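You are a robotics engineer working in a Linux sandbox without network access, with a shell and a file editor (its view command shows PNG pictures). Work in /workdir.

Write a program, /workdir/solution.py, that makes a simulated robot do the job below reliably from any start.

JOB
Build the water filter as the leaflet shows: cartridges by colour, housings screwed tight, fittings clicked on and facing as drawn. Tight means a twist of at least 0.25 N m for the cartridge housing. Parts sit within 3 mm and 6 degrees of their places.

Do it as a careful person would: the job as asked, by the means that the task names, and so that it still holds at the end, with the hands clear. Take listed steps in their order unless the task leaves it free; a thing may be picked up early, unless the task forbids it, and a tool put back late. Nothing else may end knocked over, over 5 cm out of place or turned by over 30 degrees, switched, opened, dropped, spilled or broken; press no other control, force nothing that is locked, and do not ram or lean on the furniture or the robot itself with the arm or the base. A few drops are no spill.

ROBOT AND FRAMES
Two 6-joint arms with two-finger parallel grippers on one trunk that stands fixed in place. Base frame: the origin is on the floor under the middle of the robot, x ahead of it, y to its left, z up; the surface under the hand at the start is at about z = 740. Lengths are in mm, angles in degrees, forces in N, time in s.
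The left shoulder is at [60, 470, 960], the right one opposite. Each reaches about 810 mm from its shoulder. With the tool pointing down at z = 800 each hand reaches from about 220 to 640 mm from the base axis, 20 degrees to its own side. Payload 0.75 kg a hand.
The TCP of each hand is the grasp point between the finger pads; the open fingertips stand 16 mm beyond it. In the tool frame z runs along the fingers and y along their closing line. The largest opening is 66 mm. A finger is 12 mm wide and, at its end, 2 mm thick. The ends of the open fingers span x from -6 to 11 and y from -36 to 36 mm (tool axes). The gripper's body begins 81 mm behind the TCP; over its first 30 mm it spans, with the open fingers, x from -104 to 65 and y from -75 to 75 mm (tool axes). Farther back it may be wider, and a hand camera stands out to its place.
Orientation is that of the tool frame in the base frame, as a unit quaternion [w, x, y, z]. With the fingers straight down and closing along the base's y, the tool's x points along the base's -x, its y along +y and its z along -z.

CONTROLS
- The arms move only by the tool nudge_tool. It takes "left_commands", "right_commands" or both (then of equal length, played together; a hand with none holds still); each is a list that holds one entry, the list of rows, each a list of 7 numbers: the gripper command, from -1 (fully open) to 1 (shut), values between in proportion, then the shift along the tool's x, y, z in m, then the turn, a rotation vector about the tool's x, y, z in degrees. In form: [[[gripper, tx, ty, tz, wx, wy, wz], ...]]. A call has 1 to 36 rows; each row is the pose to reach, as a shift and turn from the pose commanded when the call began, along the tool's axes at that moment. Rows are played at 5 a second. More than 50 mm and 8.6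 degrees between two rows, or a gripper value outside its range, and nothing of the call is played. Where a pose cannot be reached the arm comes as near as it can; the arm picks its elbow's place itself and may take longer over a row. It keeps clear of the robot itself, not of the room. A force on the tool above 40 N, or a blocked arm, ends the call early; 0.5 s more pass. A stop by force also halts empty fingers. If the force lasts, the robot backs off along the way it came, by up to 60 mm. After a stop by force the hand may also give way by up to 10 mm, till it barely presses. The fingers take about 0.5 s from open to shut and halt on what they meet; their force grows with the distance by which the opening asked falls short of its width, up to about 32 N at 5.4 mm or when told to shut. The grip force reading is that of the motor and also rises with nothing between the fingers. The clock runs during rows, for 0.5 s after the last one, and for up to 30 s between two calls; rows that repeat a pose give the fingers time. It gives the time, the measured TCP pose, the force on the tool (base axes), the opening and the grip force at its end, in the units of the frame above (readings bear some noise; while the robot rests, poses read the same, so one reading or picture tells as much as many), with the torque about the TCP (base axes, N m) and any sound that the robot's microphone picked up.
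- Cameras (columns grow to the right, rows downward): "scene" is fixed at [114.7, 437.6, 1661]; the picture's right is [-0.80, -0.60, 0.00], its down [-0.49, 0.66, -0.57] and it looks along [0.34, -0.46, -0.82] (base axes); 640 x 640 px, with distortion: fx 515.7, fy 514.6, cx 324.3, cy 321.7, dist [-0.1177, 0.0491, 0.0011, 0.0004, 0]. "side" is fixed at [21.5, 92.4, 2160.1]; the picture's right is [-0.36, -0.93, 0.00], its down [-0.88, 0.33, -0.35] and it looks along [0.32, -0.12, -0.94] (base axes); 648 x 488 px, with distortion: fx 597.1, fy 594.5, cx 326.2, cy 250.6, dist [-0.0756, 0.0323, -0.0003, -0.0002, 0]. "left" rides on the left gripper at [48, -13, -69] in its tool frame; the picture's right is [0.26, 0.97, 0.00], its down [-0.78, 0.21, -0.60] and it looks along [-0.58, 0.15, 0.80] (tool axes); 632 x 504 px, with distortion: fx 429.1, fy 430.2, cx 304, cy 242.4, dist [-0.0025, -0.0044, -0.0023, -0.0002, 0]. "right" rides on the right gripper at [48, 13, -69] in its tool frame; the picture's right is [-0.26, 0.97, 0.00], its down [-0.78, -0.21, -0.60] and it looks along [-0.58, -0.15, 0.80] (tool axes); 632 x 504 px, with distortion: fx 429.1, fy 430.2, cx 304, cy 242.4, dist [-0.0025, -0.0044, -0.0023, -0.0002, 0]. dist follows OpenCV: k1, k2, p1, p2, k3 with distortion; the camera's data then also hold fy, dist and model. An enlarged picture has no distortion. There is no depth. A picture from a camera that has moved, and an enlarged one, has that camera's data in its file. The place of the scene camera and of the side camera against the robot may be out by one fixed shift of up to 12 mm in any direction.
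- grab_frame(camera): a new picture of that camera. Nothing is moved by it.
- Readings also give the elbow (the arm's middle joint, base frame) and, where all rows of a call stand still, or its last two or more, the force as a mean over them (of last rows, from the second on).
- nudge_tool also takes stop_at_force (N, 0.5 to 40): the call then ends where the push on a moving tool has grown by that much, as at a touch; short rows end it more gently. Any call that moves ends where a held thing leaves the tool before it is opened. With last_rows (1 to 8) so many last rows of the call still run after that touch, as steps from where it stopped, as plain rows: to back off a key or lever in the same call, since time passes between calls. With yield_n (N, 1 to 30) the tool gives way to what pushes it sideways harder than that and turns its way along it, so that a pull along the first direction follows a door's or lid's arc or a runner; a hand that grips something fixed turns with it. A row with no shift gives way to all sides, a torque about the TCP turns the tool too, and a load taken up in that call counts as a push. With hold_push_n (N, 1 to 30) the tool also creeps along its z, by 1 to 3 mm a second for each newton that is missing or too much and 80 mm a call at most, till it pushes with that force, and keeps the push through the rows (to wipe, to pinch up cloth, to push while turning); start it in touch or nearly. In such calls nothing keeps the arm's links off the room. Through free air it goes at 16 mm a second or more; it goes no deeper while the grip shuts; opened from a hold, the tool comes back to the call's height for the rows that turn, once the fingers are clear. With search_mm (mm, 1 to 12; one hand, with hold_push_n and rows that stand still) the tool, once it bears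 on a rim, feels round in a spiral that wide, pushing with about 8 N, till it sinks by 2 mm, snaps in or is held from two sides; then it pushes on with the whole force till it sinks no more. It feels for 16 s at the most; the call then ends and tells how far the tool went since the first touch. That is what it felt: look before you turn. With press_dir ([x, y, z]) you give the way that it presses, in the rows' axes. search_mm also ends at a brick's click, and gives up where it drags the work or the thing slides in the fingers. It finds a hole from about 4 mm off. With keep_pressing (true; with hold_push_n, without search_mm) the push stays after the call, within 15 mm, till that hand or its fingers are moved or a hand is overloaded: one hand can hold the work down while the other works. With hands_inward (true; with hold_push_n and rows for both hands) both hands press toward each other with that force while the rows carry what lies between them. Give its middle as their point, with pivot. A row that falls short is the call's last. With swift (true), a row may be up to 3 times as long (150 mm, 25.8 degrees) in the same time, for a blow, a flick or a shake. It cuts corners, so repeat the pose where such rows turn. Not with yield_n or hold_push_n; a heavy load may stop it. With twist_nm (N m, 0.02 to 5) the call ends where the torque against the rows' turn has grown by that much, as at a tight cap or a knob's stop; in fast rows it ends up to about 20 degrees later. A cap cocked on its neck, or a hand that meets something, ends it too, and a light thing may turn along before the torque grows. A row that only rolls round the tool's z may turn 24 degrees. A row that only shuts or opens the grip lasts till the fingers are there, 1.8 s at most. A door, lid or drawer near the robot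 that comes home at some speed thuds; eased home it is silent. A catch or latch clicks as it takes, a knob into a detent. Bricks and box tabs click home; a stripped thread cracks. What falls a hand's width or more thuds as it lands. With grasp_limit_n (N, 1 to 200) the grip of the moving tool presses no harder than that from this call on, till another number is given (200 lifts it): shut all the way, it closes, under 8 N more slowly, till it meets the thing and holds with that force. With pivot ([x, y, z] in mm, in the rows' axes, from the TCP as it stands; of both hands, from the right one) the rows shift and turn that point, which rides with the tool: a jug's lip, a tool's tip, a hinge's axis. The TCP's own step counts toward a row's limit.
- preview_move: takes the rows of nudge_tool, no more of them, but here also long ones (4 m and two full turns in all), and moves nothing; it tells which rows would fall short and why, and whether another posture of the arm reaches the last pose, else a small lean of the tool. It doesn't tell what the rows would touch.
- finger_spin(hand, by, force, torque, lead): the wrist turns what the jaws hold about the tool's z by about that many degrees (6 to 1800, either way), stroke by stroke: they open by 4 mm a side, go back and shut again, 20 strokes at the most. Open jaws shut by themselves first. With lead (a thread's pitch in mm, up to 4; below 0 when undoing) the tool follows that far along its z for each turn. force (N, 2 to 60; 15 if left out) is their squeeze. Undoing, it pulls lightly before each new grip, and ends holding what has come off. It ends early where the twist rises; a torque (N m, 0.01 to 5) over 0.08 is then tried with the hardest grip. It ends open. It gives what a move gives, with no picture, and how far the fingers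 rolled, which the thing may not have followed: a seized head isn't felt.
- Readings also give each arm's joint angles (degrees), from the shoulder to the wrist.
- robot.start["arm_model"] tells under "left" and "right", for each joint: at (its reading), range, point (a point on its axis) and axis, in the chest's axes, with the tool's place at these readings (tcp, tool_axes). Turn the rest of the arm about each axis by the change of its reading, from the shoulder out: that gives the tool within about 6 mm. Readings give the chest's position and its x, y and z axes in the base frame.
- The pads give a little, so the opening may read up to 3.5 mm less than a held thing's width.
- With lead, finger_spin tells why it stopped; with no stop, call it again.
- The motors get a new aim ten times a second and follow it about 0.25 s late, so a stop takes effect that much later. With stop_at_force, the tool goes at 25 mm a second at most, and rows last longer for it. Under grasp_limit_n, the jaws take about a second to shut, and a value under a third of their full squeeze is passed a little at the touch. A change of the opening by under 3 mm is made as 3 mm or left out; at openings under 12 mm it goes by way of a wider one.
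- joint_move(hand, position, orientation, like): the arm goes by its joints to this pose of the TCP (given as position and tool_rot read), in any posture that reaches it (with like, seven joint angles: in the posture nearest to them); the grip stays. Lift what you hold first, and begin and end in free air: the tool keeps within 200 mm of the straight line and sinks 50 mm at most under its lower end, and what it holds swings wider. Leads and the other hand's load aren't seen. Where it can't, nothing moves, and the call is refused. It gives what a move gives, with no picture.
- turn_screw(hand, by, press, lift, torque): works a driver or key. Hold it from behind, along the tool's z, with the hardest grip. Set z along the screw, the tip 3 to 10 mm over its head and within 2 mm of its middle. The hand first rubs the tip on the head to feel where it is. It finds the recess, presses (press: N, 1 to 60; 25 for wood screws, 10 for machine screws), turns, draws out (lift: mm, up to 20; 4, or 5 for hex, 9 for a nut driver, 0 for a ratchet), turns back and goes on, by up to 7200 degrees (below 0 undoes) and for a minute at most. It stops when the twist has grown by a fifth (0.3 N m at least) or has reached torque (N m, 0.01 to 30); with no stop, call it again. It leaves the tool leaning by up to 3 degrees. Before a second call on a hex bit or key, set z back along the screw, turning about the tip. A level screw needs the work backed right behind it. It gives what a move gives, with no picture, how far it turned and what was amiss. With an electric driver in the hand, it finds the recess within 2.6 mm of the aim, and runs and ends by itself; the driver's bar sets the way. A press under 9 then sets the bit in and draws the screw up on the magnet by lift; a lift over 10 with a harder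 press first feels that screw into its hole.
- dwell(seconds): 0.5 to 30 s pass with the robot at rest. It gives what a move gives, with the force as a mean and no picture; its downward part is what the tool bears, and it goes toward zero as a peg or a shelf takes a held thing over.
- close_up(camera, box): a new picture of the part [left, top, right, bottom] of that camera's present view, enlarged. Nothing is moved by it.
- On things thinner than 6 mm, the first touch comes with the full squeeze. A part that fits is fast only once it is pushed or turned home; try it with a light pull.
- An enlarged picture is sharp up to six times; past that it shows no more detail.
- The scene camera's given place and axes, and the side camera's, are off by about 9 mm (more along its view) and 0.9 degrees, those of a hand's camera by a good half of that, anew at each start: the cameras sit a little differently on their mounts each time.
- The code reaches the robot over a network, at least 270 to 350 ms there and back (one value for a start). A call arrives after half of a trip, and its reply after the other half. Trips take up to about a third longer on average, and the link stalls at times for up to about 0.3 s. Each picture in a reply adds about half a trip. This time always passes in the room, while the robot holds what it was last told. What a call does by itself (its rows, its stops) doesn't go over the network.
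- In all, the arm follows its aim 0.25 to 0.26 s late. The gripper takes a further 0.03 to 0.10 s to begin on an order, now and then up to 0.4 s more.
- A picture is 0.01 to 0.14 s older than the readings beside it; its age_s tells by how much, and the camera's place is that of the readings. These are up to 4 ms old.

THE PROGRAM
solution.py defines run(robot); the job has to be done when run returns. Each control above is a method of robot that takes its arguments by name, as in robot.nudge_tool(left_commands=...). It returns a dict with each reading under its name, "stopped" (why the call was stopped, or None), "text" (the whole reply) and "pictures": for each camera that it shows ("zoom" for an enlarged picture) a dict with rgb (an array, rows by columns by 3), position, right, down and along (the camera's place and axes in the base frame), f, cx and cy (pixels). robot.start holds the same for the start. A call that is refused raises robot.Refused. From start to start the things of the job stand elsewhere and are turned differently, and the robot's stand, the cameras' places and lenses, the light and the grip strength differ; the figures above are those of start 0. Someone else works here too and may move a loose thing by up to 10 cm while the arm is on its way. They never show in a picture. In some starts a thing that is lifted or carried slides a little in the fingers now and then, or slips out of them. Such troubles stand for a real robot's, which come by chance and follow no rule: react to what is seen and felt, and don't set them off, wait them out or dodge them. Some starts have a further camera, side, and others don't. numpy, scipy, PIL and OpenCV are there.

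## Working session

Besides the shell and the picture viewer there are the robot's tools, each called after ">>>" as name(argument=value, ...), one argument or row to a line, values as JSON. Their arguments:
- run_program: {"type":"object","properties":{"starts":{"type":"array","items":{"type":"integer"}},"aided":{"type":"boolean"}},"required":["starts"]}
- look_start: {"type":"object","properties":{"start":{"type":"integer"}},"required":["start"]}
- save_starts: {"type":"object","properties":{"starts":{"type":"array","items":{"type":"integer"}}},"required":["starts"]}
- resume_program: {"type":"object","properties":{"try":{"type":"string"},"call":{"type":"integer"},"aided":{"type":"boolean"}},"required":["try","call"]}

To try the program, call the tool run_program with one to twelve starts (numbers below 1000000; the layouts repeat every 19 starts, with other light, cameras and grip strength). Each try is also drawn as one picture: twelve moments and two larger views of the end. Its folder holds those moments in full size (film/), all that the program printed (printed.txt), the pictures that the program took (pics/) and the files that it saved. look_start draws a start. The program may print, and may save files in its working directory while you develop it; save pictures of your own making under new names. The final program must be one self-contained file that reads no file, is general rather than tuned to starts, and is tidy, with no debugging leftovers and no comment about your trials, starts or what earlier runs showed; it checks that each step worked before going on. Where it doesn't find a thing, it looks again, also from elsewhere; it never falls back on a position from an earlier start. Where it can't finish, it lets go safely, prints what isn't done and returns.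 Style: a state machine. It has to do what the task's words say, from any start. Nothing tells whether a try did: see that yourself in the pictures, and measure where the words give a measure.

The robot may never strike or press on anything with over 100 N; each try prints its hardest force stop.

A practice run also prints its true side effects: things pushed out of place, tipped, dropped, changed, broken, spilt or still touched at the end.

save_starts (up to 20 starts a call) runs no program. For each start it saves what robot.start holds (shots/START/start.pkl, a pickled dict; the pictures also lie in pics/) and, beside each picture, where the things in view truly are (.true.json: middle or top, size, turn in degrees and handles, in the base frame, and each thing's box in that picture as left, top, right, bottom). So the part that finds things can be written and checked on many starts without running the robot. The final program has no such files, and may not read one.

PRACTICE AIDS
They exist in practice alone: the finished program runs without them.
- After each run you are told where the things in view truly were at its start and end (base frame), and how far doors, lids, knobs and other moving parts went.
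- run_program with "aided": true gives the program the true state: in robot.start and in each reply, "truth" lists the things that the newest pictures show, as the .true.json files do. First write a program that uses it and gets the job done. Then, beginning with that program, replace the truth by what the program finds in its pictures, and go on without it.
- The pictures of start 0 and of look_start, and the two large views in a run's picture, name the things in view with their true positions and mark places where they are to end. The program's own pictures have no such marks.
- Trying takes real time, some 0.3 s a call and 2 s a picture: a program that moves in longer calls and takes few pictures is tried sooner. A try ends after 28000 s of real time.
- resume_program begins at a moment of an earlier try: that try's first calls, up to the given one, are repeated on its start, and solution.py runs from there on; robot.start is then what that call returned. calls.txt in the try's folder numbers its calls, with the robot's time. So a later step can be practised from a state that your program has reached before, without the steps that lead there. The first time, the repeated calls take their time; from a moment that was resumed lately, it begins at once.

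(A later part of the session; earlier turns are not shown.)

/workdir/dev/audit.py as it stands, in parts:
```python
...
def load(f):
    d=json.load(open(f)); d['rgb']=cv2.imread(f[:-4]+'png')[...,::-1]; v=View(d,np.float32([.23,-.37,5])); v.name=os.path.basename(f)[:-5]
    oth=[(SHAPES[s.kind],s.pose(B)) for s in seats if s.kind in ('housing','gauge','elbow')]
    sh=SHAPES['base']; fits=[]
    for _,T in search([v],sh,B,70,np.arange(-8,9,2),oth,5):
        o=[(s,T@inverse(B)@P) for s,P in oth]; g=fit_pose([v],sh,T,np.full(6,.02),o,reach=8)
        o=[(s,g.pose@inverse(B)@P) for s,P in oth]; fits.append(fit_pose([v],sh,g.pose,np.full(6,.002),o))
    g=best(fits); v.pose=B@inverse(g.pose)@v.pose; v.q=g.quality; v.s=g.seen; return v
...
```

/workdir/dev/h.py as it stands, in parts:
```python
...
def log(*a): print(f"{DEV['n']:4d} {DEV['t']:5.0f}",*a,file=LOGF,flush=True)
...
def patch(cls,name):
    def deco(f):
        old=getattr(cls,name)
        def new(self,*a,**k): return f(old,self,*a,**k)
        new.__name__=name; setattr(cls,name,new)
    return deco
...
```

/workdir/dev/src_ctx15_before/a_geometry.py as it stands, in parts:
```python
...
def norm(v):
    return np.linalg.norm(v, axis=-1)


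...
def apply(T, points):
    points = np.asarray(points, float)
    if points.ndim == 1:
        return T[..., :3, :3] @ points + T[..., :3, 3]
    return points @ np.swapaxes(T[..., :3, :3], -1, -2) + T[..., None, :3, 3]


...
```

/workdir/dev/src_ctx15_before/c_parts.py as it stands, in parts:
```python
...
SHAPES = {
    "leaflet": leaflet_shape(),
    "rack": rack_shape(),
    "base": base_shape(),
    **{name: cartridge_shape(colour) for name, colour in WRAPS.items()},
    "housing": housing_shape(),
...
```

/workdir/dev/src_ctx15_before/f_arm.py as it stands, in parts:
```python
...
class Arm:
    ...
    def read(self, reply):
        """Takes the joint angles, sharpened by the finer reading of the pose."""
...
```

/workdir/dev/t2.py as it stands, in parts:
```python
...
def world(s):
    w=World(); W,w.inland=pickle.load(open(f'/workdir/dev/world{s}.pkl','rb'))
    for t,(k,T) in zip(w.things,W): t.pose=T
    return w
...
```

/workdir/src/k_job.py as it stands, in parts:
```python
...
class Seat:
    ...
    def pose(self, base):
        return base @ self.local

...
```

```bash
ps aux | grep -E "python" | grep -v grep | head; cat /tmp/dry1.txt; cd /workdir; wc -l src/*.py dev/h.py; cat dev/cfg.json; cat dev/build.sh
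```

```text
15 17 ok 27 seal>6 fauc>13 resi>3 plug>5 stroke10 hous>6 stroke10 fauc>7 elbo>6 gaug>7 (122s)
4 13 ok 22 DRAW stroke10 hous>9 gaug>7 fauc>10 (182s)
29 17 ok 24 DRAW seal>7 gaug>11 resi>4 plug>6 stroke10 stroke10 elbo>8 (59s)
67 14 ok 23 DRAW elbo>17 hous>7 elbo>8 gaug>8 (74s)
110 11 ok 23 DRAW hous>8 elbo>11 gaug>9 gaug>5 fauc6 (119s)
117 2 ok 23 DRAW stroke10 hous5 elbo>12 elbo>6 gaug>8 coll8 fauc>10 (92s)
159 16 ok 24 DRAW seal>7 elbo>13 plug>3 hous5 elbo>4 gaug>7 (104s)
054_start95 0 ok 28 seal>8 plug>5 resi>3 plug>5 stroke10 stra>6 elbo>12 elbo>6 gaug>5 fauc>9 (138s)
050_start58 1 ok 25 seal>7 elbo>16 plug>5 elbo>7 gaug>9 fauc>10 (85s)
050_start59 2 ok 24 seal5 cap>10 stroke10 stroke10 hous>8 stroke10 elbo>8 gaug>9 fauc>10 (86s)
050_start60 3 ok 25 cap>9 stroke10 hous5 stroke10 hous>10 elbo>11 elbo>6 gaug>6 fauc>11 (112s)
050_start61 4 ok 28 seal>6 seal>6 plug>3 plug>4 hous5 stra5 elbo>14 elbo>7 gaug>10 gaug>6 fauc>9 (192s)
050_start62 5 ok 26 seal>8 seal>7 seal>8 resi>4 plug>3 stroke10 fauc>7 gaug>6 coll9 (129s)
053_start82 6 ok 26 seal>6 resi>3 plug>3 stroke10 elbo>6 gaug>13 gaug>5 fauc>9 (105s)
053_start83 7 ok 25 seal5 seal>7 seal>7 gaug>13 elbo>10 gaug>7 fauc>9 (63s)
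053_start84 8 ok 23 elbo>13 stroke10 hous5 elbo>6 gaug>6 fauc>9 (86s)
053_start85 9 ok 28 seal>7 elbo>19 resi>3 plug>6 stroke10 stroke10 hous>9 elbo>7 gaug>10 gaug>5 fauc>9 (125s)
053_start86 10 ok 26 seal>6 elbo>13 resi>3 plug>4 stroke10 elbo>7 gaug>6 fauc>9 (92s)
050_start68 11 ok 26 fauc>14 stroke10 hous>7 hous>7 elbo>10 elbo>6 gaug>5 fauc>9 (139s)
053_start88 12 ok 28 seal>8 seal>8 stra>8 plug>3 stroke10 hous>7 hous>7 elbo>13 gaug>7 fauc>9 (154s)
054_start89 13 ok 23 stroke10 stroke10 hous>6 elbo>8 gaug>8 fauc>10 (107s)
   187 src/a_geometry.py
   244 src/b_shapes.py
   161 src/c_parts.py
   183 src/d_vision.py
   179 src/e_search.py
   227 src/f_arm.py
   105 src/g_calibration.py
   244 src/h_world.py
   224 src/i_planner.py
   489 src/j_skills.py
   418 src/k_job.py
   245 dev/h.py
  2906 total
{"mishaps":12}
#!/bin/bash
# build.sh            -> final solution.py ; build.sh FILE.. -> sources + dev files
cd /workdir; cat src/*.py "$@" > solution.py; python3 -m py_compile solution.py && wc -l solution.py
```

```bash
cd /workdir; cat dev/h.py; cat src/k_job.py
```

```text
# ---- dev harness
import pickle, os, time, json, sys, traceback
np.set_printoptions(precision=1,suppress=True,linewidth=220,legacy='1.25')
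CFG=json.load(open('/workdir/dev/cfg.json')); CFG.update(CFG.get(os.getcwd().split('start')[-1],{}))
LOGF=open('log.txt','a'); DEV={'n':0,'t':0,'p':0,'last':None}
def log(*a): print(f"{DEV['n']:4d} {DEV['t']:5.0f}",*a,file=LOGF,flush=True)
def overlay(v,items,name,others=()):
    im=v.rgb.copy()
    for (sh,T),col in zip(items,((255,0,255),(0,255,255),(255,255,0))):
        for u in Outline(v,sh,T,others).pixels: cv2.circle(im,(int(u[0]*16),int(u[1]*16)),14,col,-1,cv2.LINE_AA,4)
    cv2.imwrite(f"p{DEV['n']:04d}{name}.jpg",im[...,::-1],[cv2.IMWRITE_JPEG_QUALITY,88])
class Counted:
    def __init__(s,robot): s.r=robot; s.start=robot.start; s.Refused=robot.Refused
    def __getattr__(s,k):
        def f(**a):
            r=getattr(s.r,k)(**a); DEV['n']+=1; DEV['t']=r.get('time',DEV['t'])
            if 'truth' in r and r['truth']: DEV['truth']=r['truth']
            if 'left_position' in r:
                DEV['last']=r
                extra=[l[:200] for l in r['text'].split('\n') if (not l.startswith(('left','right','time','chest','truth','stop')) or 'reach' in l) and l.strip()]
                if k=='nudge_tool' and (extra or r['stopped']): log('   !!',r['stopped'] or '',*extra)
            return r
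        return f
def snapshot(job):
    w=job.worker; W=job.world
    return dict(n=DEV['n'],t=DEV['t'],arms=[{k:v for k,v in a.__dict__.items() if k!='rig'} for a in w.arms],arm=w.arms.index(w.arm),
        scene=[dict(rgb=v.rgb[:16,:16],f=v.focal[0],fy=v.focal[1],cx=v.middle[0],cy=v.middle[1],dist=v.lens,position=v.eye,right=v.pose[:3,0],down=v.pose[:3,1],along=v.pose[:3,2],size=v.size,wood=v.wood,known=w.scene_known) for v in [w.rig.scene]][0],
        things=[(t.pose,t.travel,(t.seat.kind,t.seat.local,t.seat.thing is t) if t.seat else None) for t in W.things],inland=W.inland,base0=DEV.get('base0'),kinds=[s.kind for s in job.seats],last=getattr(job,'last_place',None))
def restore(robot,d):
    job=Job.__new__(Job); w=Worker.__new__(Worker); rig=Rig.__new__(Rig); rig.robot=robot; rig.clicked=False; rig.scene=View(d['scene']); rig.scene.size=d['scene']['size']; rig.scene.wood=d['scene'].get('wood',np.float32([.23,-.37,5])); rig.arms={}
    for a in d['arms']:
        arm=rig.arms[a['hand']]=Arm.__new__(Arm); arm.__dict__={'doubt':3.0,'wood':np.float32([.23,-.37,5]),**a,'rig':rig}
    R=Rig; globals()['Rig']=lambda robot: rig
    job.__init__(robot); globals()['Rig']=R
    job.worker.scene_known=d['scene']['known']; job.worker.arm=job.worker.arms[d['arm']]; W=job.world; W.inland=d['inland']; DEV.update(n=d['n'],t=d['t'],base0=d['base0']); job.last_place=d['last']
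    job.seats=leaflet(d['base0'])
    for t,(P,tr,k) in zip(W.things,d['things']):
        t.pose,t.travel=P,tr
        if k is not None: t.seat=min((s for s in job.seats if s.kind==k[0]),key=lambda s:norm(s.local[:3,3]-k[1][:3,3])); t.seat.thing=t if len(k)<3 or k[2] else None
    return job
def patch(cls,name):
    def deco(f):
        old=getattr(cls,name)
        def new(self,*a,**k): return f(old,self,*a,**k)
        new.__name__=name; setattr(cls,name,new)
    return deco
_best=best; _fit=fit_pose; _judge=judge; LAST={}
def fit_pose(*a,**k):
    f=_fit(*a,**k); LAST.setdefault('fits',[]).append(f); return f
def judge(*a,**k):
    f=_judge(*a,**k); LAST.setdefault('judged',[]).append(f); return f
def top(key):
    fs=LAST.pop(key,[]); return (_best(fs),len(fs)) if fs else (Fit(np.eye(4)),0)
FR=[]; LOOKS=[]
@patch(Arm,'send')
def _(old,s,aims,**o):
    a0,q0=s.aim.copy(),s.q.copy(); ok=False
    try: old(s,aims,**o); ok=True
    finally: FR.append((s.hand,DEV['n'],DEV['t'],a0,np.array(aims),q0,s.q.copy(),ok,s.force,s.torque))
@patch(Arm,'look')
def _(old,s,*a):
    LAST.clear(); LAST['view']=v=old(s,*a); w=DEV.get('worker')
    if w and w.world.surveyed: LOOKS.append(dict(n=DEV['n'],hand=s.hand,pose=v.pose,tool=s.tool,width=s.width,jpg=cv2.imencode('.jpg',v.rgb[...,::-1],[cv2.IMWRITE_JPEG_QUALITY,97])[1],wood=v.wood,focal=v.focal,middle=v.middle,lens=v.lens,things=[(t.kind,t.pose) for t in w.world.things],load=(w.load.kind,w.load_pose) if w.load else None))
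    return v
@patch(Rig,'overlook')
def _(old,r,*a):
    LAST.clear(); LAST['view']=v=old(r,*a); w=DEV.get('worker'); s=w.arm
    LOOKS.append(dict(n=DEV['n'],far=True,hand=s.hand,pose=v.pose,tool=s.tool,width=s.width,jpg=cv2.imencode('.jpg',v.rgb[...,::-1],[cv2.IMWRITE_JPEG_QUALITY,97])[1],wood=v.wood,focal=v.focal,middle=v.middle,lens=v.lens,things=[(t.kind,t.pose) for t in w.world.things],load=(w.load.kind,w.load_pose) if w.load else None))
    return v
_cs=calibrate_scene
def calibrate_scene(rig,base,oth):
    T=rig.scene.pose; ok=_cs(rig,base,oth); f=LAST['fits'][-1]; log(f'scene {ok} q{f.quality:.2f} s{f.seen:.2f}',difference(T,rig.scene.pose)); overlay(LAST['view'],[(SHAPES['base'],f.pose)],'scene'); return ok
@patch(Worker,'observe')
def _(old,s,thing,T):
    try: return old(s,thing,T)
    finally:
        fs=LAST.get('judged',[])+LAST.get('fits',[]); f,n=top('judged'); f=([g for g in fs if g.pose is thing.pose]+[f])[0]; log(f'  observe {thing.kind} q{f.quality:.2f} s{f.seen:.2f} n{n}',difference(T,f.pose,thing.shape.centre)); overlay(LAST['view'],[(thing.shape,f.pose)],'obs_'+thing.kind)
@patch(Worker,'observe_on_pin')
def _(old,s,thing,host,local):
    try: return old(s,thing,host,local)
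    finally:
        f,vs,P=LAST.pop('facing',(None,0,0))
        if f:
            log(f'  PIN {thing.kind} q{f.quality:.2f} s{f.seen:.2f}',difference(P,f.pose)); ims=[]
            for v in vs:
                im=v.rgb.copy()
                for u in Outline(v,thing.shape,f.pose,s.world.others(thing)).pixels: cv2.circle(im,(int(u[0]*16),int(u[1]*16)),11,(255,0,255),-1,cv2.LINE_AA,4)
                ims.append(im[:380,110:510])
            cv2.imwrite(f"p{DEV['n']:04d}pin_{thing.kind}.jpg",np.hstack(ims)[...,::-1])
_facing=facing
def facing(views,shape,P,oth):
    f=_facing(views,shape,P,oth); LAST['facing']=(f,views,P); return f
@patch(Worker,'press_seal')
def _(old,s,seal,local,F):
    high=unit(seal.pose[:3,2]*[-1,-1,0]); old(s,seal,local,F); T=s.arm.tool@pose(Z*BACK); log(f'  pressed F{F} {s.arm.hand} lean {angle(T[:3,2],-Z):.0f} line {angle(T[:3,1],high):.0f}',apply(T,TIP)-(s.world.base.pose@local)[:3,3],FR[-2][8])
@patch(Worker,'centre_seal')
def _(old,s,seal,local):
    M=(s.world.base.pose@local)[:3,3]; out=unit((seal.pose[:3,3]-M)*[1,1,0]); old(s,seal,local); T=s.arm.tool_at(FR[-3][6]); log(f'  centred {s.arm.hand} lean {angle(T[:3,2],-Z):.0f} line {angle(T[:3,1],out):.0f} finger r {33+(apply(T,TIP)-M)@out:.1f}',apply(T,TIP)-M,FR[-3][8])
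@patch(Worker,'draw_base')
def _(old,s):
    B=s.world.base.pose; k=len(FR)
    try: old(s)
    finally:
        log('DRAWN',s.arm.hand,difference(B,s.world.base.pose))
        for r in FR[k:]: log('   ',r[1],apply(s.arm.tool_at(r[6]),TIP)-B[:3,3],'lean',angle(s.arm.tool_at(r[6])[:3,2],-Z).round(),r[8])
@patch(Worker,'press_top')
def _(old,s,thing,local):
    try: old(s,thing,local)
    finally:
        top=apply(s.world.base.pose@local,Z*thing.shape.cloud[:,2].max()); k=max(range(len(FR)-7,len(FR)),key=lambda k:FR[k][8][2]); T=s.arm.tool_at(FR[k][6])
        log(f'  topped {thing.kind} {s.arm.hand} lean {angle(T[:3,2],-Z):.0f} click {s.rig.clicked}',apply(T,TIP)-top,FR[k][8])
@patch(Worker,'regard_load')
def _(old,s,view):
    P=s.load_pose; LAST.pop('fits',0)
    try: return old(s,view)
    finally:
        q=LAST['fits'][0].quality; f,n=top('fits'); log(f'  load {s.load.kind} q{q:.2f}'+(f'/{f.quality:.2f}' if n>1 else ''),f's{f.seen:.2f}',difference(P,s.load_pose),'w',s.arm.width); overlay(view,[(s.load.shape,s.load_pose)],'look_'+s.load.kind)
@patch(Worker,'regard_host')
def _(old,s,view,host):
    P=host.pose; LAST.pop('fits',0)
    try: return old(s,view,host)
    finally:
        f,n=top('fits'); log(f'  host {host.kind} q{f.quality:.2f} s{f.seen:.2f} n{n}',difference(P,f.pose))
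        if s.load: overlay(view,[(s.load.shape,s.load_pose),(host.shape,f.pose)],'look_'+s.load.kind,s.world.others(host)+[(s.load.shape,s.load_pose)])
@patch(Worker,'line_up')
def _(old,s,host,local):
    T=old(s,host,local); log('  rel',difference(T,s.load_pose)); return T
@patch(Worker,'bring')
def _(old,s,T,shift,*a):
    n=DEV['n']; old(s,T,shift,*a); log('  bring',shift,'miss',difference(shifted(T,shift),s.load_pose),'n',DEV['n']-n)
@patch(Worker,'lower')
def _(old,s,T,h,force=0.0):
    try: old(s,T,h,force)
    finally: log(f'  lower {h:.1f} F{force}',difference(T,s.load_pose),'F',s.arm.force,'w',s.arm.width)
@patch(Arm,'jaws')
def _(old,s,w,*a,**k):
    T=s.tool; old(s,w,*a,**k); log(f'  jaws {w} -> {s.width}',difference(T,s.tool,TIP)[:3])
@patch(Worker,'push_home')
def _(old,s,T,F):
    r=old(s,T,F)
    if CFG.get('probe'):
        a=s.arm; a.relax(); H=a.tool; c=s.load_pose[:3,3]
        for d in (8,-8,0):
            a.glide(moved(H,np.r_[0,0,0,0,0,d],c),free=False); log('   twist',d,difference(H,a.tool)[3:],a.torque*100); s.regard_load(a.look())
        a.glide(H,push=Z*5); log('   pull',difference(H,a.tool)[:3],a.force); a.glide(H,free=False)
    return r
@patch(Worker,'turn')
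def _(old,s,tools,pace,tw):
    n=len(tw); r=old(s,tools,pace,tw); log('  turn',r,(np.array(tw[n:])*100).round().astype(int),'F',s.arm.force,'lean',angle(tools[0,:3,2],-Z).round(),tools[0,:3,3],s.arm.tool[:3,3]-tools[0,:3,3]); return r
@patch(Arm,'seek')
def _(old,s):
    T=s.tool; old(s); log('  SEEK',difference(T,s.tool)[:3])
@patch(Worker,'poise_seal')
def _(old,s,local):
    n=DEV['n']; old(s,local); log('  poised',difference(s.world.base.pose@local,s.load_pose),DEV['n']-n,s.arm.force)
@patch(Worker,'inspect')
def _(old,s,views,thing,T,rel):
    f,ok=old(s,views,thing,T,rel); log(f'  check {thing.kind} {ok} q{f.quality:.2f} s{f.seen:.2f}',difference(T,f.pose)); [overlay(v,[(thing.shape,f.pose)],'chk_'+thing.kind,s.world.others(thing)) for v in views[-1:]]; return f,ok
@patch(World,'locate_base')
def _(old,s,views):
    T=s.base.pose; LAST.pop('judged',0); old(s,views); f,n=top('judged'); log(f'  locate q{f.quality:.2f} s{f.seen:.2f}',difference(T,f.pose),'moved' if s.base.pose is not T else '')
@patch(Job,'pick')
def _(old,s):
    t=s.transfer; log(f"TRANSFER {s.thing.kind} {t.arm.hand} from",s.thing.centre.round(),f'tilt {angle(s.thing.pose[:3,2],Z):.0f} at {apply(t.hold,TIP*.7)[2]:.0f} lean {angle((t.source@t.hold)[:3,2],-Z):.0f} w {t.width} ->','SEAT' if t.places is s.goal else 'STAND' if t.places.host else 'table',t.poses[0,:3,3].round(),f'tilt {angle(t.poses[0,:3,2],Z):.0f} lean {angle((t.poses[0]@t.hold)[:3,2],-Z):.0f} cost {t.cost:.1f}')
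    return old(s)
RNG=np.random.default_rng(int(os.getcwd().split('start')[-1].split('_')[0])+CFG.get('seed',0)); HAD=set()
TALLS={*STATIONS,'housing','gauge','elbow','faucet'}
@patch(Worker,'lift')
def _(old,s):
    job=DEV['job']; DEV['drop']=False; kind=s.load.kind; key=(job.seat.kind,*job.seat.local[:2,3])
    if CFG.get('trouble') and key not in HAD and kind in CFG.get('troubled',[kind]) and (job.transfer.places is job.goal or RNG.random()<0.5):
        HAD.add(key); way=CFG['trouble']
        if way=='mix': way='slide' if kind in TALLS and RNG.random()<0.5 else 'drop'
        log('TROUBLE',way,kind)
        if way=='slide':
            a=s.arm; w=a.width; a.jaws(job.transfer.opening); a.settle(shifted(a.tool,Z*15),within=(1.5,1.5),way=Z); a.jaws(0,SQUEEZE.get(kind,200.),6)
            s.load.travel-=15
        else: DEV['drop']=True
    return old(s)
@patch(Worker,'carry')
def _(old,s,t):
    if DEV.pop('drop',0):
        a=s.arm; a.follow(ascent(a.hand,a.q,a.tool[2,3]+RNG.uniform(30,80))[1:]); a.jaws(min(a.width+RNG.uniform(4,12),OPEN)); a.jaws(0,SQUEEZE.get(s.load.kind,200.),6); raise Mishap('let fall')
    return old(s,t)
def pack(v): return dict(pose=v.pose,screens=[(round(v.arm.width),v.screens[0][1])],hand=v.arm.hand,q=v.q,jpg=cv2.imencode('.jpg',v.rgb[...,::-1],[cv2.IMWRITE_JPEG_QUALITY,97])[1],wood=v.wood,focal=v.focal,middle=v.middle,lens=v.lens)
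@patch(World,'find')
def _(old,s,views,*a):
    pickle.dump(dict(views=[pack(v) for v in views],things=[(t.kind,t.pose) for t in s.things],inland=s.inland,args=a),open(f"find{DEV['n']:04d}.pkl",'wb'))
    miss=[t for t in s.things if t.pose is None]; old(s,views,*a)
    if len(miss)<10: log('  find',[(t.kind,None if t.pose is None else t.centre.round().tolist()) for t in miss])
@patch(Job,'survey')
def _(old,s):
    r=old(s); DEV['base0']=s.world.base.pose
    log('found',[(t.kind,None if t.pose is None else t.centre.round().tolist()) for t in s.world.things]); [log(a.hand,a.errors) for a in s.worker.arms]; return s.make_room if CFG.get('draw') else r
def audit(job):
    w,W=job.worker,job.world; ims=[]
    for kinds in (('faucet','cap'),('gauge','elbow')):
        ths=[t for t in W.things if t.kind in kinds and t.seat]
        if not ths: continue
        c=ths[0].centre; w.use(min(w.arms,key=lambda a:norm(SHOULDER[a.hand]-c))); views=w.look_round(c,4)
        B=_judge(views,'base',W.base.pose,W.others(W.base)).pose
        for t in ths:
            T=t.seat.pose(B); f=_facing(views,t.shape,T,W.others(t)) if t.kind!='cap' else _fit(views,t.shape,T,np.full(6,.05),W.others(t)); log(f'AUDIT {t.kind} q{f.quality:.2f} s{f.seen:.2f}',difference(T,f.pose))
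        for v in views:
            im=v.rgb.copy()
            for t in ths:
                for u in Outline(v,t.shape,t.seat.pose(B),W.others(t)).pixels: cv2.circle(im,(int(u[0]*16),int(u[1]*16)),11,(255,0,255),-1,cv2.LINE_AA,4)
            ims.append(im[:340,130:500])
    if ims: cv2.imwrite('audit.jpg',np.vstack([np.hstack(ims[k:k+4]) for k in range(0,len(ims)-3,4)])[...,::-1]); w.travel(PARK)
def run(robot):
    robot=Counted(robot); log(os.getcwd())
    if CFG.get('resume'):
        job=restore(robot,pickle.load(open(CFG['resume'],'rb'))); job.survey=job.choose
    else: job=Job(robot)
    DEV['worker']=job.worker; DEV['job']=job
    for name in [n for n in 'survey search choose pick carry set_down mount tighten check recover finish press release locate push accept confirm make_room'.split() if hasattr(job,n)]:
        def wrapped(f=getattr(job,name),name=name):
            if name=='choose':
                if CFG.get('kinds'):
                    job.seats.sort(key=lambda s:s.kind not in CFG['kinds'])
                    if job.mishaps>=5 and job.waiting:
                        s=job.waiting[0]; th=[t for t in job.world.of(s.kind) if not t.seat]; t=([t for t in th if t.pose is None]+[job.thing]*(job.thing in th)+th)[0]
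                        log('GIVEUP',s.kind); print('GIVEUP',s.kind); job.seat,job.thing=s,t; job.accept()
                    if all(s.thing for s in job.seats if s.kind in CFG['kinds']): return None
                pickle.dump(snapshot(job),open(f"c{DEV['n']:04d}.pkl",'wb'))
                if sum(bool(s.thing) for s in job.seats)>=CFG.get('seats',99) or DEV.get('mis',0)>=CFG.get('mishaps',99): return None
< truncated lines 229-349 >
...self.worker, self.world
        views = worker.look_round(self.last_place, 4) if self.last_place is not None else []
        self.searches += 1 if views else 2
        if self.searches > 1:
            for arm in sorted(worker.arms, key=lambda arm: arm is not worker.arm):
                worker.use(arm)
                for x, y in LOOKOUTS:
                    views += worker.look_round(np.array([x, y * np.sign(SHOULDER[arm.hand][1]), TABLE]), 3)
                views += worker.look_from(SURVEY if self.searches > 2 else [])
        world.review(views)
        for thing in world.missing() & set(world.of(self.seat.kind)):
            place = self.seat.pose(world.base.pose)
            if thing.kind in FACING:
                fit = facing(views, thing.shape, place, world.others())
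            else:
                fit, _ = worker.inspect(views, thing, place, place)
            if fit.quality > 0.65 and fit.seen > (1 if thing.kind in FACING else 0.2):
                self.thing, thing.pose, thing.travel = thing, fit.pose, self.seat.travel
                return self.check
            if thing.kind == "plug":
                fit = resting_near(views, "plug", place[:3, 3] + Z * self.seat.travel, world.others())
                thing.pose = fit.pose if fit.quality > 0.7 and not world.overlaps(thing.shape, fit.pose) else None
        world.find(views, True, 0.48 if self.searches > 1 else 0.62)
        self.sought &= world.missing()
        if self.searches > 1:
            self.sought = world.missing()
            if any(thing.kind == self.seat.kind for thing in self.sought):
                raise Mishap(f"the {self.seat.kind} is not found")
        return self.choose

    def locate(self):
        """Looks at the base again after something that may have pushed it."""
        self.world.locate_base(self.worker.look_round(self.world.base.centre, 2))
        return self.choose

    # Choosing the next move

    @property
    def waiting(self):
        return [seat for seat in self.seats if not seat.thing]

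    def choose(self):
        """Takes the next seat of the leaflet and plans the next move for it."""
        world, self.worker.rig.clicked = self.world, False
        self.moves_made += 1
        if not self.waiting or self.mishaps >= PATIENCE or self.moves_made > 4 * PATIENCE:
            return self.finish
        self.seat = self.waiting[0]
        self.goal = self.seat.goal(world.base.pose)
        for thing in world.of("housing"):
            if thing.seat is self.seat:
                self.thing = thing
                return self.tighten
        things = [thing for thing in world.of(self.seat.kind) if not thing.seat]
        if self.sought & set(things) and (options := self.uncoverings()):
            self.sought, self.searches = set(), 0
            return self.begin(options)
        if world.missing() - (self.sought - set(things)):
            return self.search
        begun = [thing for thing in things if self.off_seat(thing) < 35]
        if begun and self.pressable(begun[0]):
            self.thing = begun[0]
            return self.press
        things = begun or things
        bare = [thing for thing in things if not world.covers(thing)]
        options = self.rescues() or self.moves(bare) or self.clearings(things) or self.moves(things)
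        if not options and begun and self.seat.kind == "seal":
            self.thing, self.presses = begun[0], 1
            return self.press
        if not options:
            things[0].pose = None
            raise Mishap(f"there is no way to move the {self.seat.kind}")
        return self.begin(options)

    def off_seat(self, thing):
        return norm(thing.pose[:2, 3] - self.seat.pose(self.world.base.pose)[:2, 3])

    def pressable(self, thing):
        """Whether this is a seal that has caught on its boss, and may yet be pressed down round it."""
        return thing.kind == "seal" and thing.pose is not None and self.off_seat(thing) < 11.5 and self.presses < 5

    def begin(self, options):
        self.thing, self.transfer = min(options, key=lambda option: option[1].cost)
        return self.pick

    def moves(self, things):
        arms, world = self.worker.arms, self.world
        plans = [(thing, plan(arms, world, thing, self.goal, Terrain(world, thing))) for thing in things]
        return [(thing, transfer) for thing, transfer in plans if transfer]

    def mounted(self, count):
        """The shapes and poses of the next so many parts in their seats."""
        return [(SHAPES[seat.kind], seat.pose(self.world.base.pose)) for seat in self.waiting[:count]]

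    def turns(self, thing):
        return [turn for turn, seat in enumerate(self.waiting) if seat.kind == thing.kind]

    def hindrance(self, thing, more, instead):
        """How much harder a thing behind the base is to grip beside some shapes than beside others."""
        world, costs = self.world, []
        if thing.centre[0] < world.base.pose[0, 3]:
            return 0.0
        for shapes in (more, instead):
            terrain = Terrain(world, world.base, *world.loose(), more=shapes)
            costs.append(min(pick_cost(self.worker.arms, thing, terrain).min(), 99))
        return costs[0] - costs[1]

    def put_aside(self, thing, away_from=None):
        """The move, if any, that brings a thing to where it can wait for its turn."""
        world, turn = self.world, self.turns(thing)[0]
        goal, ahead = self.waiting[turn].goal(world.base.pose), Terrain(world, thing, more=self.mounted(turn))
        transfer = plan(self.worker.arms, world, thing, goal, Terrain(world, thing), ahead, away_from)
        return [(thing, transfer)] if transfer else []

    def rescues(self):
        """The move of a thing that the parts before it would shut off."""
        world = self.world
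        base = [(world.base.shape, world.base.pose)]
        for thing in world.loose() if self.seat.kind in TALL else []:
            if self.hindrance(thing, base + self.mounted(self.turns(thing)[-1]), base) > 1.5:
                if options := self.put_aside((world.covers(thing) or [thing])[0]):
                    return options
        return []

    def uncoverings(self):
        """The move of the lying faucet, under which a thing that is not found may be."""
        faucet = self.world.of("faucet")[0]
        return self.put_aside(faucet, faucet.centre) if faucet in self.world.loose() and faucet.pose[2, 2] < 0.9 else []

    def clearings(self, things):
        """The move of a loose thing that is in the way of those wanted."""
        world = self.world
        for thing in things:
            near = sorted(world.loose(thing), key=lambda other: norm(other.centre - thing.centre))[:3]
            for other in world.covers(thing) or near:
                if plan(self.worker.arms, world, thing, self.goal, Terrain(world, thing, other)):
                    if options := self.put_aside(other, thing.centre):
                        return options
        return []

    # Moving a thing

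    @property
    def clicked(self):
        return self.worker.rig.clicked and self.seat and self.thing.kind == self.seat.kind in CLICKING

    def on_its_pin(self, T, turn=30):
        """Whether a fitting at this pose only needs the push, after a turn of so much at the most."""
        miss = difference(self.seat.pose(self.world.base.pose), T)
        near = norm(miss[:3]) < 7 and norm(miss[3:5]) < 20 and abs(miss[5]) < turn
        return near and self.thing.kind == self.seat.kind in FACING

    def pick(self):
        worker = self.worker
        self.last_place, self.target = self.thing.centre, None
        if not worker.grip(self.thing, self.transfer):
            return self.choose
        if self.transfer.places is self.goal and self.on_its_pin(worker.load_pose) and self.presses < 3:
            return self.push
        if worker.lift() > 9 and worker.over_table and self.mishaps < 3:
            raise Mishap(f"the {self.thing.kind} has slid in the fingers")
        return self.carry

    def carry(self):
        self.target = self.worker.carry(self.transfer)
        self.last_place = self.target[:3, 3]
        return self.mount if self.transfer.places is self.goal else self.set_down

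    def set_down(self):
        worker, places = self.worker, self.transfer.places
        if places.host:
            worker.insert(places.host, inverse(places.host.pose) @ self.target, places.travel, places.travel)
            worker.arm.relax()
        else:
            worker.set_down(self.target)
        worker.let_go(self.transfer.opening)
        self.thing.travel = places.travel
        if places.host:
            worker.observe_on_pin(self.thing, places.host, ON_STAND)
        else:
            worker.observe(self.thing, self.thing.shape.lowered(self.target, TABLE))
        return self.choose

    def mount(self):
        """Puts a part in its place. A fitting that has to face one way is not pushed home yet."""
        worker, seat, base = self.worker, self.seat, self.world.base
        local = inverse(base.pose) @ self.target
        self.presses = 0
        if seat.kind == "seal":
            worker.poise_seal(local)
            return self.release
        target = worker.insert(base, local, seat.travel, seat.entry)
        if seat.kind not in FACING:
            worker.push_home(target, PUSHES.get(seat.kind, ()))
        return self.release

    def push(self):
        """Turns a fitting on its pin till it faces as drawn, and pushes it home."""
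        worker, seat, base = self.worker, self.seat, self.world.base
        self.presses += 1
        self.target = seat.pose(base.pose)
        for _ in range(4):
            target = worker.line_up(base, seat.local)
            if norm(difference(target, worker.load_pose)[3:]) < 1.2:
                break
            worker.lower(target, worker.height_over(target))
        worker.push_home(target, PUSHES[seat.kind])
        return self.release

    def release(self):
        if self.seat.kind != "seal":
            self.worker.arm.relax()
        self.worker.let_go(self.transfer.opening)
        if self.clicked:
            return self.accept
        if self.seat.kind != "housing":
            return self.check
        self.thing.seat, self.thing.pose = self.seat, self.seat.pose(self.world.base.pose)
        return self.tighten

    def tighten(self):
        twist = self.worker.screw(self.thing)
        if not twist:
            self.thing.seat, self.thing.pose, self.thing.travel = None, None, self.seat.travel
            raise Mishap("the housing does not get tight")
        print(f"A housing is tight with {twist:.2f} N m.")
        return self.accept

    def press(self):
        """Presses a part home that has been let go in its place."""
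        self.presses += 1
        if self.thing.kind != "seal":
            self.worker.press_top(self.thing, self.seat.local)
        elif self.off_seat(self.thing) > 1.7 and (self.presses % 2 or self.off_seat(self.thing) > 3.5):
            self.worker.centre_seal(self.thing, self.seat.local)
        else:
            self.worker.press_seal(self.thing, self.seat.local, 7 + 3 * self.presses)
        return self.accept if self.clicked else self.check

    def check(self):
        """Looks whether the part sits in its place; in doubt, from other sides too."""
        worker, world, thing, seat = self.worker, self.world, self.thing, self.seat
        thing.travel = seat.travel
        if thing.kind in FACING:
            worker.observe_on_pin(thing, world.base, seat.local)
            if self.on_its_pin(thing.pose, 2.5) and thing.kind != "faucet" and self.presses < 3:
                return self.press
            if self.presses or not self.on_its_pin(thing.pose):
                raise Mishap(f"the {thing.kind} has not clicked on")
            return self.choose
        released, thing.pose = thing.pose, seat.pose(world.base.pose)
        view = worker.arm.look()
        fit, sits = worker.inspect([view], thing, seat.pose(worker.regard_host(view, world.base)), released)
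        if not sits and (fit.quality < 0.85 or thing.kind != "seal"):
            views = worker.look_round(thing.centre, 3)
            world.locate_base(views)
            fit, sits = worker.inspect(views, thing, seat.pose(world.base.pose), released)
        if sits and thing.kind == "housing":
            thing.seat = seat
            return self.tighten
        if sits and thing.kind not in CLICKING:
            return self.accept
        thing.pose = fit.pose if fit.quality > 0.45 else None
        if sits and self.presses < 4 or self.pressable(thing):
            return self.press
        raise Mishap(f"the {thing.kind} does not sit right")

    def accept(self):
        self.thing.seat, self.seat.thing = self.seat, self.thing
        self.thing.pose = self.seat.pose(self.world.base.pose)
        self.mishaps = self.searches = self.presses = self.moves_made = 0
        self.world.snags.clear()
        if self.seat.kind in FACING:
            return self.confirm
        return self.locate if self.seat.kind in ("cap", "housing") else self.choose

    def confirm(self):
        """Measures how a fitting faces that has clicked on; it can't be turned any more."""
        world, thing, seat = self.world, self.thing, self.seat
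        views = self.worker.look_round(thing.centre, 4)
        world.locate_base(views)
        seat.turn = difference(thing.pose, facing(views, thing.shape, thing.pose, world.others(thing)).pose)[5]
        print(f"The {thing.kind} has clicked on, {abs(seat.turn):.1f} degrees off its line.")
        return self.choose

    # Ending a move that went wrong, and the job

    def recover(self):
        """Frees the hand; a load that it still has is put down on the table, if it can be, where it is."""
        worker, transfer = self.worker, self.transfer
        self.world.snags.append(worker.arm.tool)
        worker.arm.relax()
        if worker.load and worker.arm.width < 0.6 * transfer.width:
            self.last_place, worker.load = np.r_[worker.load_pose[:2, 3], TABLE], None
        if worker.load and self.clicked:
            return self.release
        if worker.load and self.mishaps <= PATIENCE and not worker.over_table:
            if self.target is not None:
                rise = transfer.places.travel + 25 - worker.height_over(self.target)
                worker.arm.glide(shifted(worker.arm.tool, Z * np.clip(rise, 0, 125)))
            self.target = None
            if option := refuge(worker.arm, self.world, worker.load, worker.hold, transfer.width, transfer.opening):
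                self.transfer = option
                return self.carry
        worker.back_off()
        if self.clicked and not self.seat.thing:
            return self.accept
        return self.locate if self.seats else self.survey if self.mishaps < 3 else self.finish

    def finish(self):
        self.worker.travel(PARK)


def run(robot):
    Job(robot).run()
```

```bash
cd /workdir; sed -n 226,250p dev/h.py; sed -n 1,102p src/k_job.py
```

```text
                    if all(s.thing for s in job.seats if s.kind in CFG['kinds']): return None
                pickle.dump(snapshot(job),open(f"c{DEV['n']:04d}.pkl",'wb'))
                if sum(bool(s.thing) for s in job.seats)>=CFG.get('seats',99) or DEV.get('mis',0)>=CFG.get('mishaps',99): return None
            t0=time.process_time()
            if name=='tighten': log('TIGHTEN')
            if name in ('search','recover','press','push'): log(name.upper())
            try: return f()
            except (ValueError,LookupError): log('MISHAP',traceback.format_exc()); DEV['mis']=DEV.get('mis',0)+1; raise
            except Mishap as m: log('MISHAP',name,m); DEV['mis']=DEV.get('mis',0)+1; raise
            finally:
                if time.process_time()-t0>5: log('  cpu',name,round(time.process_time()-t0))
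        setattr(job,name,wrapped)
    if CFG.get('resume'): job.survey=job.choose
    try: job.run()
    except Exception: log(traceback.format_exc()); print(traceback.format_exc()[-300:])
    try:
        if CFG.get('audit',1): audit(job)
    except Exception: log(traceback.format_exc())
    pickle.dump(FR,open('fr.pkl','wb')); pickle.dump(LOOKS,open('looks.pkl','wb'))
    log('END seated',sum(bool(s.thing) for s in job.seats),'mishaps',DEV.get('mis',0)); print('seated',sum(bool(s.thing) for s in job.seats),'of',len(job.seats),'calls',DEV['n'])


# ---------------------------------------------------------------- the job

class Seat:
    """Where a kind of thing belongs on the base. It is let go so far above that; from there, it is clear
    of its host at travel and fits it closely below entry."""

    def __init__(self, step, kind, place, height, travel, above=0.0, entry=None):
        self.step, self.kind, self.travel, self.above = step, kind, travel, above
        self.entry = travel if entry is None else entry
        self.local = pose([*place, height])
        self.thing, self.turn = None, 0.0

    def pose(self, base):
        return base @ self.local

    def goal(self, base):
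        return Places([equivalents(self.kind, shifted(self.pose(base), Z * self.above))], self.travel)


def leaflet(base):
    """The seats in the order of the leaflet's steps; within a step, the farthest first."""
    stations = [(x, 0) for x in STATIONS.values()]
    seats = [*(Seat(2, "seal", place, DECK, 0, 19) for place in stations),
             *(Seat(3, name, (x, 0), DECK + 14.6, 16.2) for name, x in STATIONS.items()),
             *(Seat(4, "plug", place, DECK + 89.6, 9.8) for place in stations),
             *(Seat(5, "housing", place, DECK + 4.5, 101, 4, 6.1) for place in stations),
             Seat(6, "strainer", INLET, DECK + 1.5, 13.3),
             Seat(7, "gauge", GAUGE_PIN, DECK, 15.8), Seat(7, "elbow", INLET, DECK, 23.4),
             Seat(8, "collar", CAP_PIN, DECK, 23.8), Seat(8, "collar", TAP_PIN, DECK, 23.8),
             Seat(9, "cap", CAP_PIN, DECK + 9, 14.8), Seat(9, "faucet", TAP_PIN, DECK + 9, 14.8)]
    return sorted(seats, key=lambda seat: (seat.step, -norm(seat.pose(base)[:3, 3] - list(SHOULDER.values())).min()))


TALL = {*STATIONS, "plug", "housing", "gauge", "faucet"}
LOOKOUTS = ((330, 130), (330, 430), (580, 500), (620, 200))
PATIENCE = 10


class Job:
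    """The state machine: each state is a method that returns the next one."""

    def __init__(self, robot):
        self.worker = Worker(robot)
        self.world = self.worker.world
        self.seats = []
        self.seat = self.goal = self.thing = self.transfer = self.target = None
        self.last_place, self.sought = None, set()
        self.mishaps = self.searches = self.presses = self.moves_made = 0

    def run(self):
        state = self.survey
        while state:
            try:
                state = state()
            except (Mishap, ValueError, LookupError) as mishap:
                print(f"Setback: {mishap}.")
                self.mishaps += 1
                state = self.recover if self.mishaps < PATIENCE + 3 else None
        self.report()

    def report(self):
        undone = [f"step {seat.step}: {seat.kind}" for seat in self.seats if not seat.thing or abs(seat.turn) > 6]
        if not self.seats:
            print("Not done: the base was not found, so nothing is built.")
        else:
            print("Not done: " + ", ".join(undone) + "." if undone else "The water filter is built.")

    # Finding things

    def survey(self):
        """Finds the base, learns the errors of the arms from it, and finds all other things."""
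        worker, world = self.worker, self.world
        for arm in worker.arms:
            arm.follow([PARK])
        views = []
        for arm in worker.arms:
            worker.use(arm)
            views += worker.look_from(SURVEY)
        world.base.pose = spot_base(views)
        if world.base.pose is None:
            raise Mishap("the base is not seen")
        for arm in worker.arms[::-1]:
            worker.use(arm)
            place = world.base.pose[:3, 3]
            views += worker.look_round(place + unit(SHOULDER[arm.hand] - place) * [50, 50, 0] + Z * DECK, 8)
        base, _ = calibrate(worker.rig.arms, views, world.base.pose)
        world.move_base(base)
        world.find(views)
        worker.travel(PARK)
        worker.scene_known = calibrate_scene(worker.rig, world.base.pose, world.others(world.base))
        self.seats = leaflet(world.base.pose)
        here, nearer = ([(world.base.shape, shifted(world.base.pose, -X * shift))] for shift in (0, 30))
        return self.make_room if any(self.hindrance(thing, here, nearer) > 4 for thing in world.loose()) else self.choose

    def make_room(self):
        """Draws the bare base a little nearer, to get at a thing that lies close behind it."""
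        self.worker.draw_base()
        return self.locate

    def search(self):
```

```bash
cd /workdir; python3 - <<'E'
s=open('dev/h.py').read()
add='''@patch(Job,'accept')
def _(old,s):
    tr=DEV.get('truth'); k=s.seat.kind
    if tr:
        c=apply(s.seat.pose(s.world.base.pose),SHAPES[k].centre); word={'sediment':'sediment','carbon':'carbon','resin':'resin'}.get(k,k)
        es=[e for e in tr if word in e['name'] and 'centre' in e and (k!='housing' or 'seal' not in e['name'])]
        if es:
            e=min(es,key=lambda e:norm(np.array(e['centre'])-c)); log('ACCEPT',k,np.array(e['centre'])-c,'z',e['centre'][2],'tilt',e.get('tilt'),'yaw',e.get('yaw'))
        else: log('ACCEPT',k,'unlisted')
    return old(s)
'''
if 'ACCEPT' not in s: s=s.replace("RNG=np.random",add+"RNG=np.random",1)
open('dev/h.py','w').write(s)
E
dev/build.sh dev/h.py; python3 - <<'E'
import json,glob
f=sorted(glob.glob('/workdir/shots/0/pics/*.true.json'))[0]
d=json.load(open(f)); print(str(d)[:900])
E
sleep 420; cat /tmp/dry1.txt | tail -6; ps aux | grep dry.py | grep -v grep | wc -l
```

```text
2916 solution.py
{'time_s': 0.0, 'things': [{'name': 'water filter base', 'centre': [476.0, -105.0, 770.0], 'size': [360.0, 116.0, 61.0], 'yaw': -91.0, 'tilt': 0, 'foot_top_z': [740.0, 801.0], 'box': [-28, -2, 188, 221]}, {'name': 'housing seal', 'centre': [561.0, 290.0, 766.0], 'size': [56.0, 56.0, 5.0], 'yaw': -90.0, 'tilt': 0, 'foot_top_z': [764.0, 769.0], 'box': [406, 252, 453, 306]}, {'name': 'sediment cartridge', 'centre': [367.0, -6.0, 782.0], 'size': [36.0, 36.0, 85.0], 'yaw': -4.0, 'tilt': 0, 'foot_top_z': [740.0, 825.0]}, {'name': 'cartridge plug', 'centre': [367.0, 388.0, 750.0], 'size': [23.0, 23.0, 20.0], 'yaw': 34.0, 'tilt': 0, 'foot_top_z': [740.0, 760.0]}, {'name': 'housing seal',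 'centre': [561.0, 222.0, 766.0], 'size': [56.0, 56.0, 5.0], 'yaw': -90.0, 'tilt': 0, 'foot_top_z': [764.0, 769.0], 'box': [327, 242, 397, 298]}, {'name': 'carbon cartridge', 'centre': [280.0, -57.0, 782.0], 'siz
053_start88 12 ok 28 seal>8 seal>8 stra>8 plug>3 stroke10 hous>7 hous>7 elbo>13 gaug>7 fauc>9 (154s)
054_start89 13 ok 23 stroke10 stroke10 hous>6 elbo>8 gaug>8 fauc>10 (107s)
054_start90 14 ok 24 stroke10 hous>7 elbo>11 elbo>6 gaug>7 fauc>10 (122s)
054_start91 15 ok 27 seal6 seal>7 seal>8 cap>9 coll>6 plug>8 stroke10 elbo>12 elbo5 gaug>8 fauc>9 (160s)
054_start92 16 ok 25 seal>7 elbo>17 plug>7 stroke10 elbo>7 gaug>7 fauc>10 (92s)
054_start93 17 ok 25 seal>6 resi>3 plug5 plug>7 stroke10 stroke10 elbo>8 gaug>7 fauc>11 (113s)
1
```

```bash
sleep 100; tail -1 /tmp/dry1.txt; ps aux | grep dry.py | grep -v grep | wc -l
```

```text
054_start94 18 ok 24 cap>9 stroke10 hous5 elbo>12 elbo>6 gaug>7 fauc>9 (116s)
0
```

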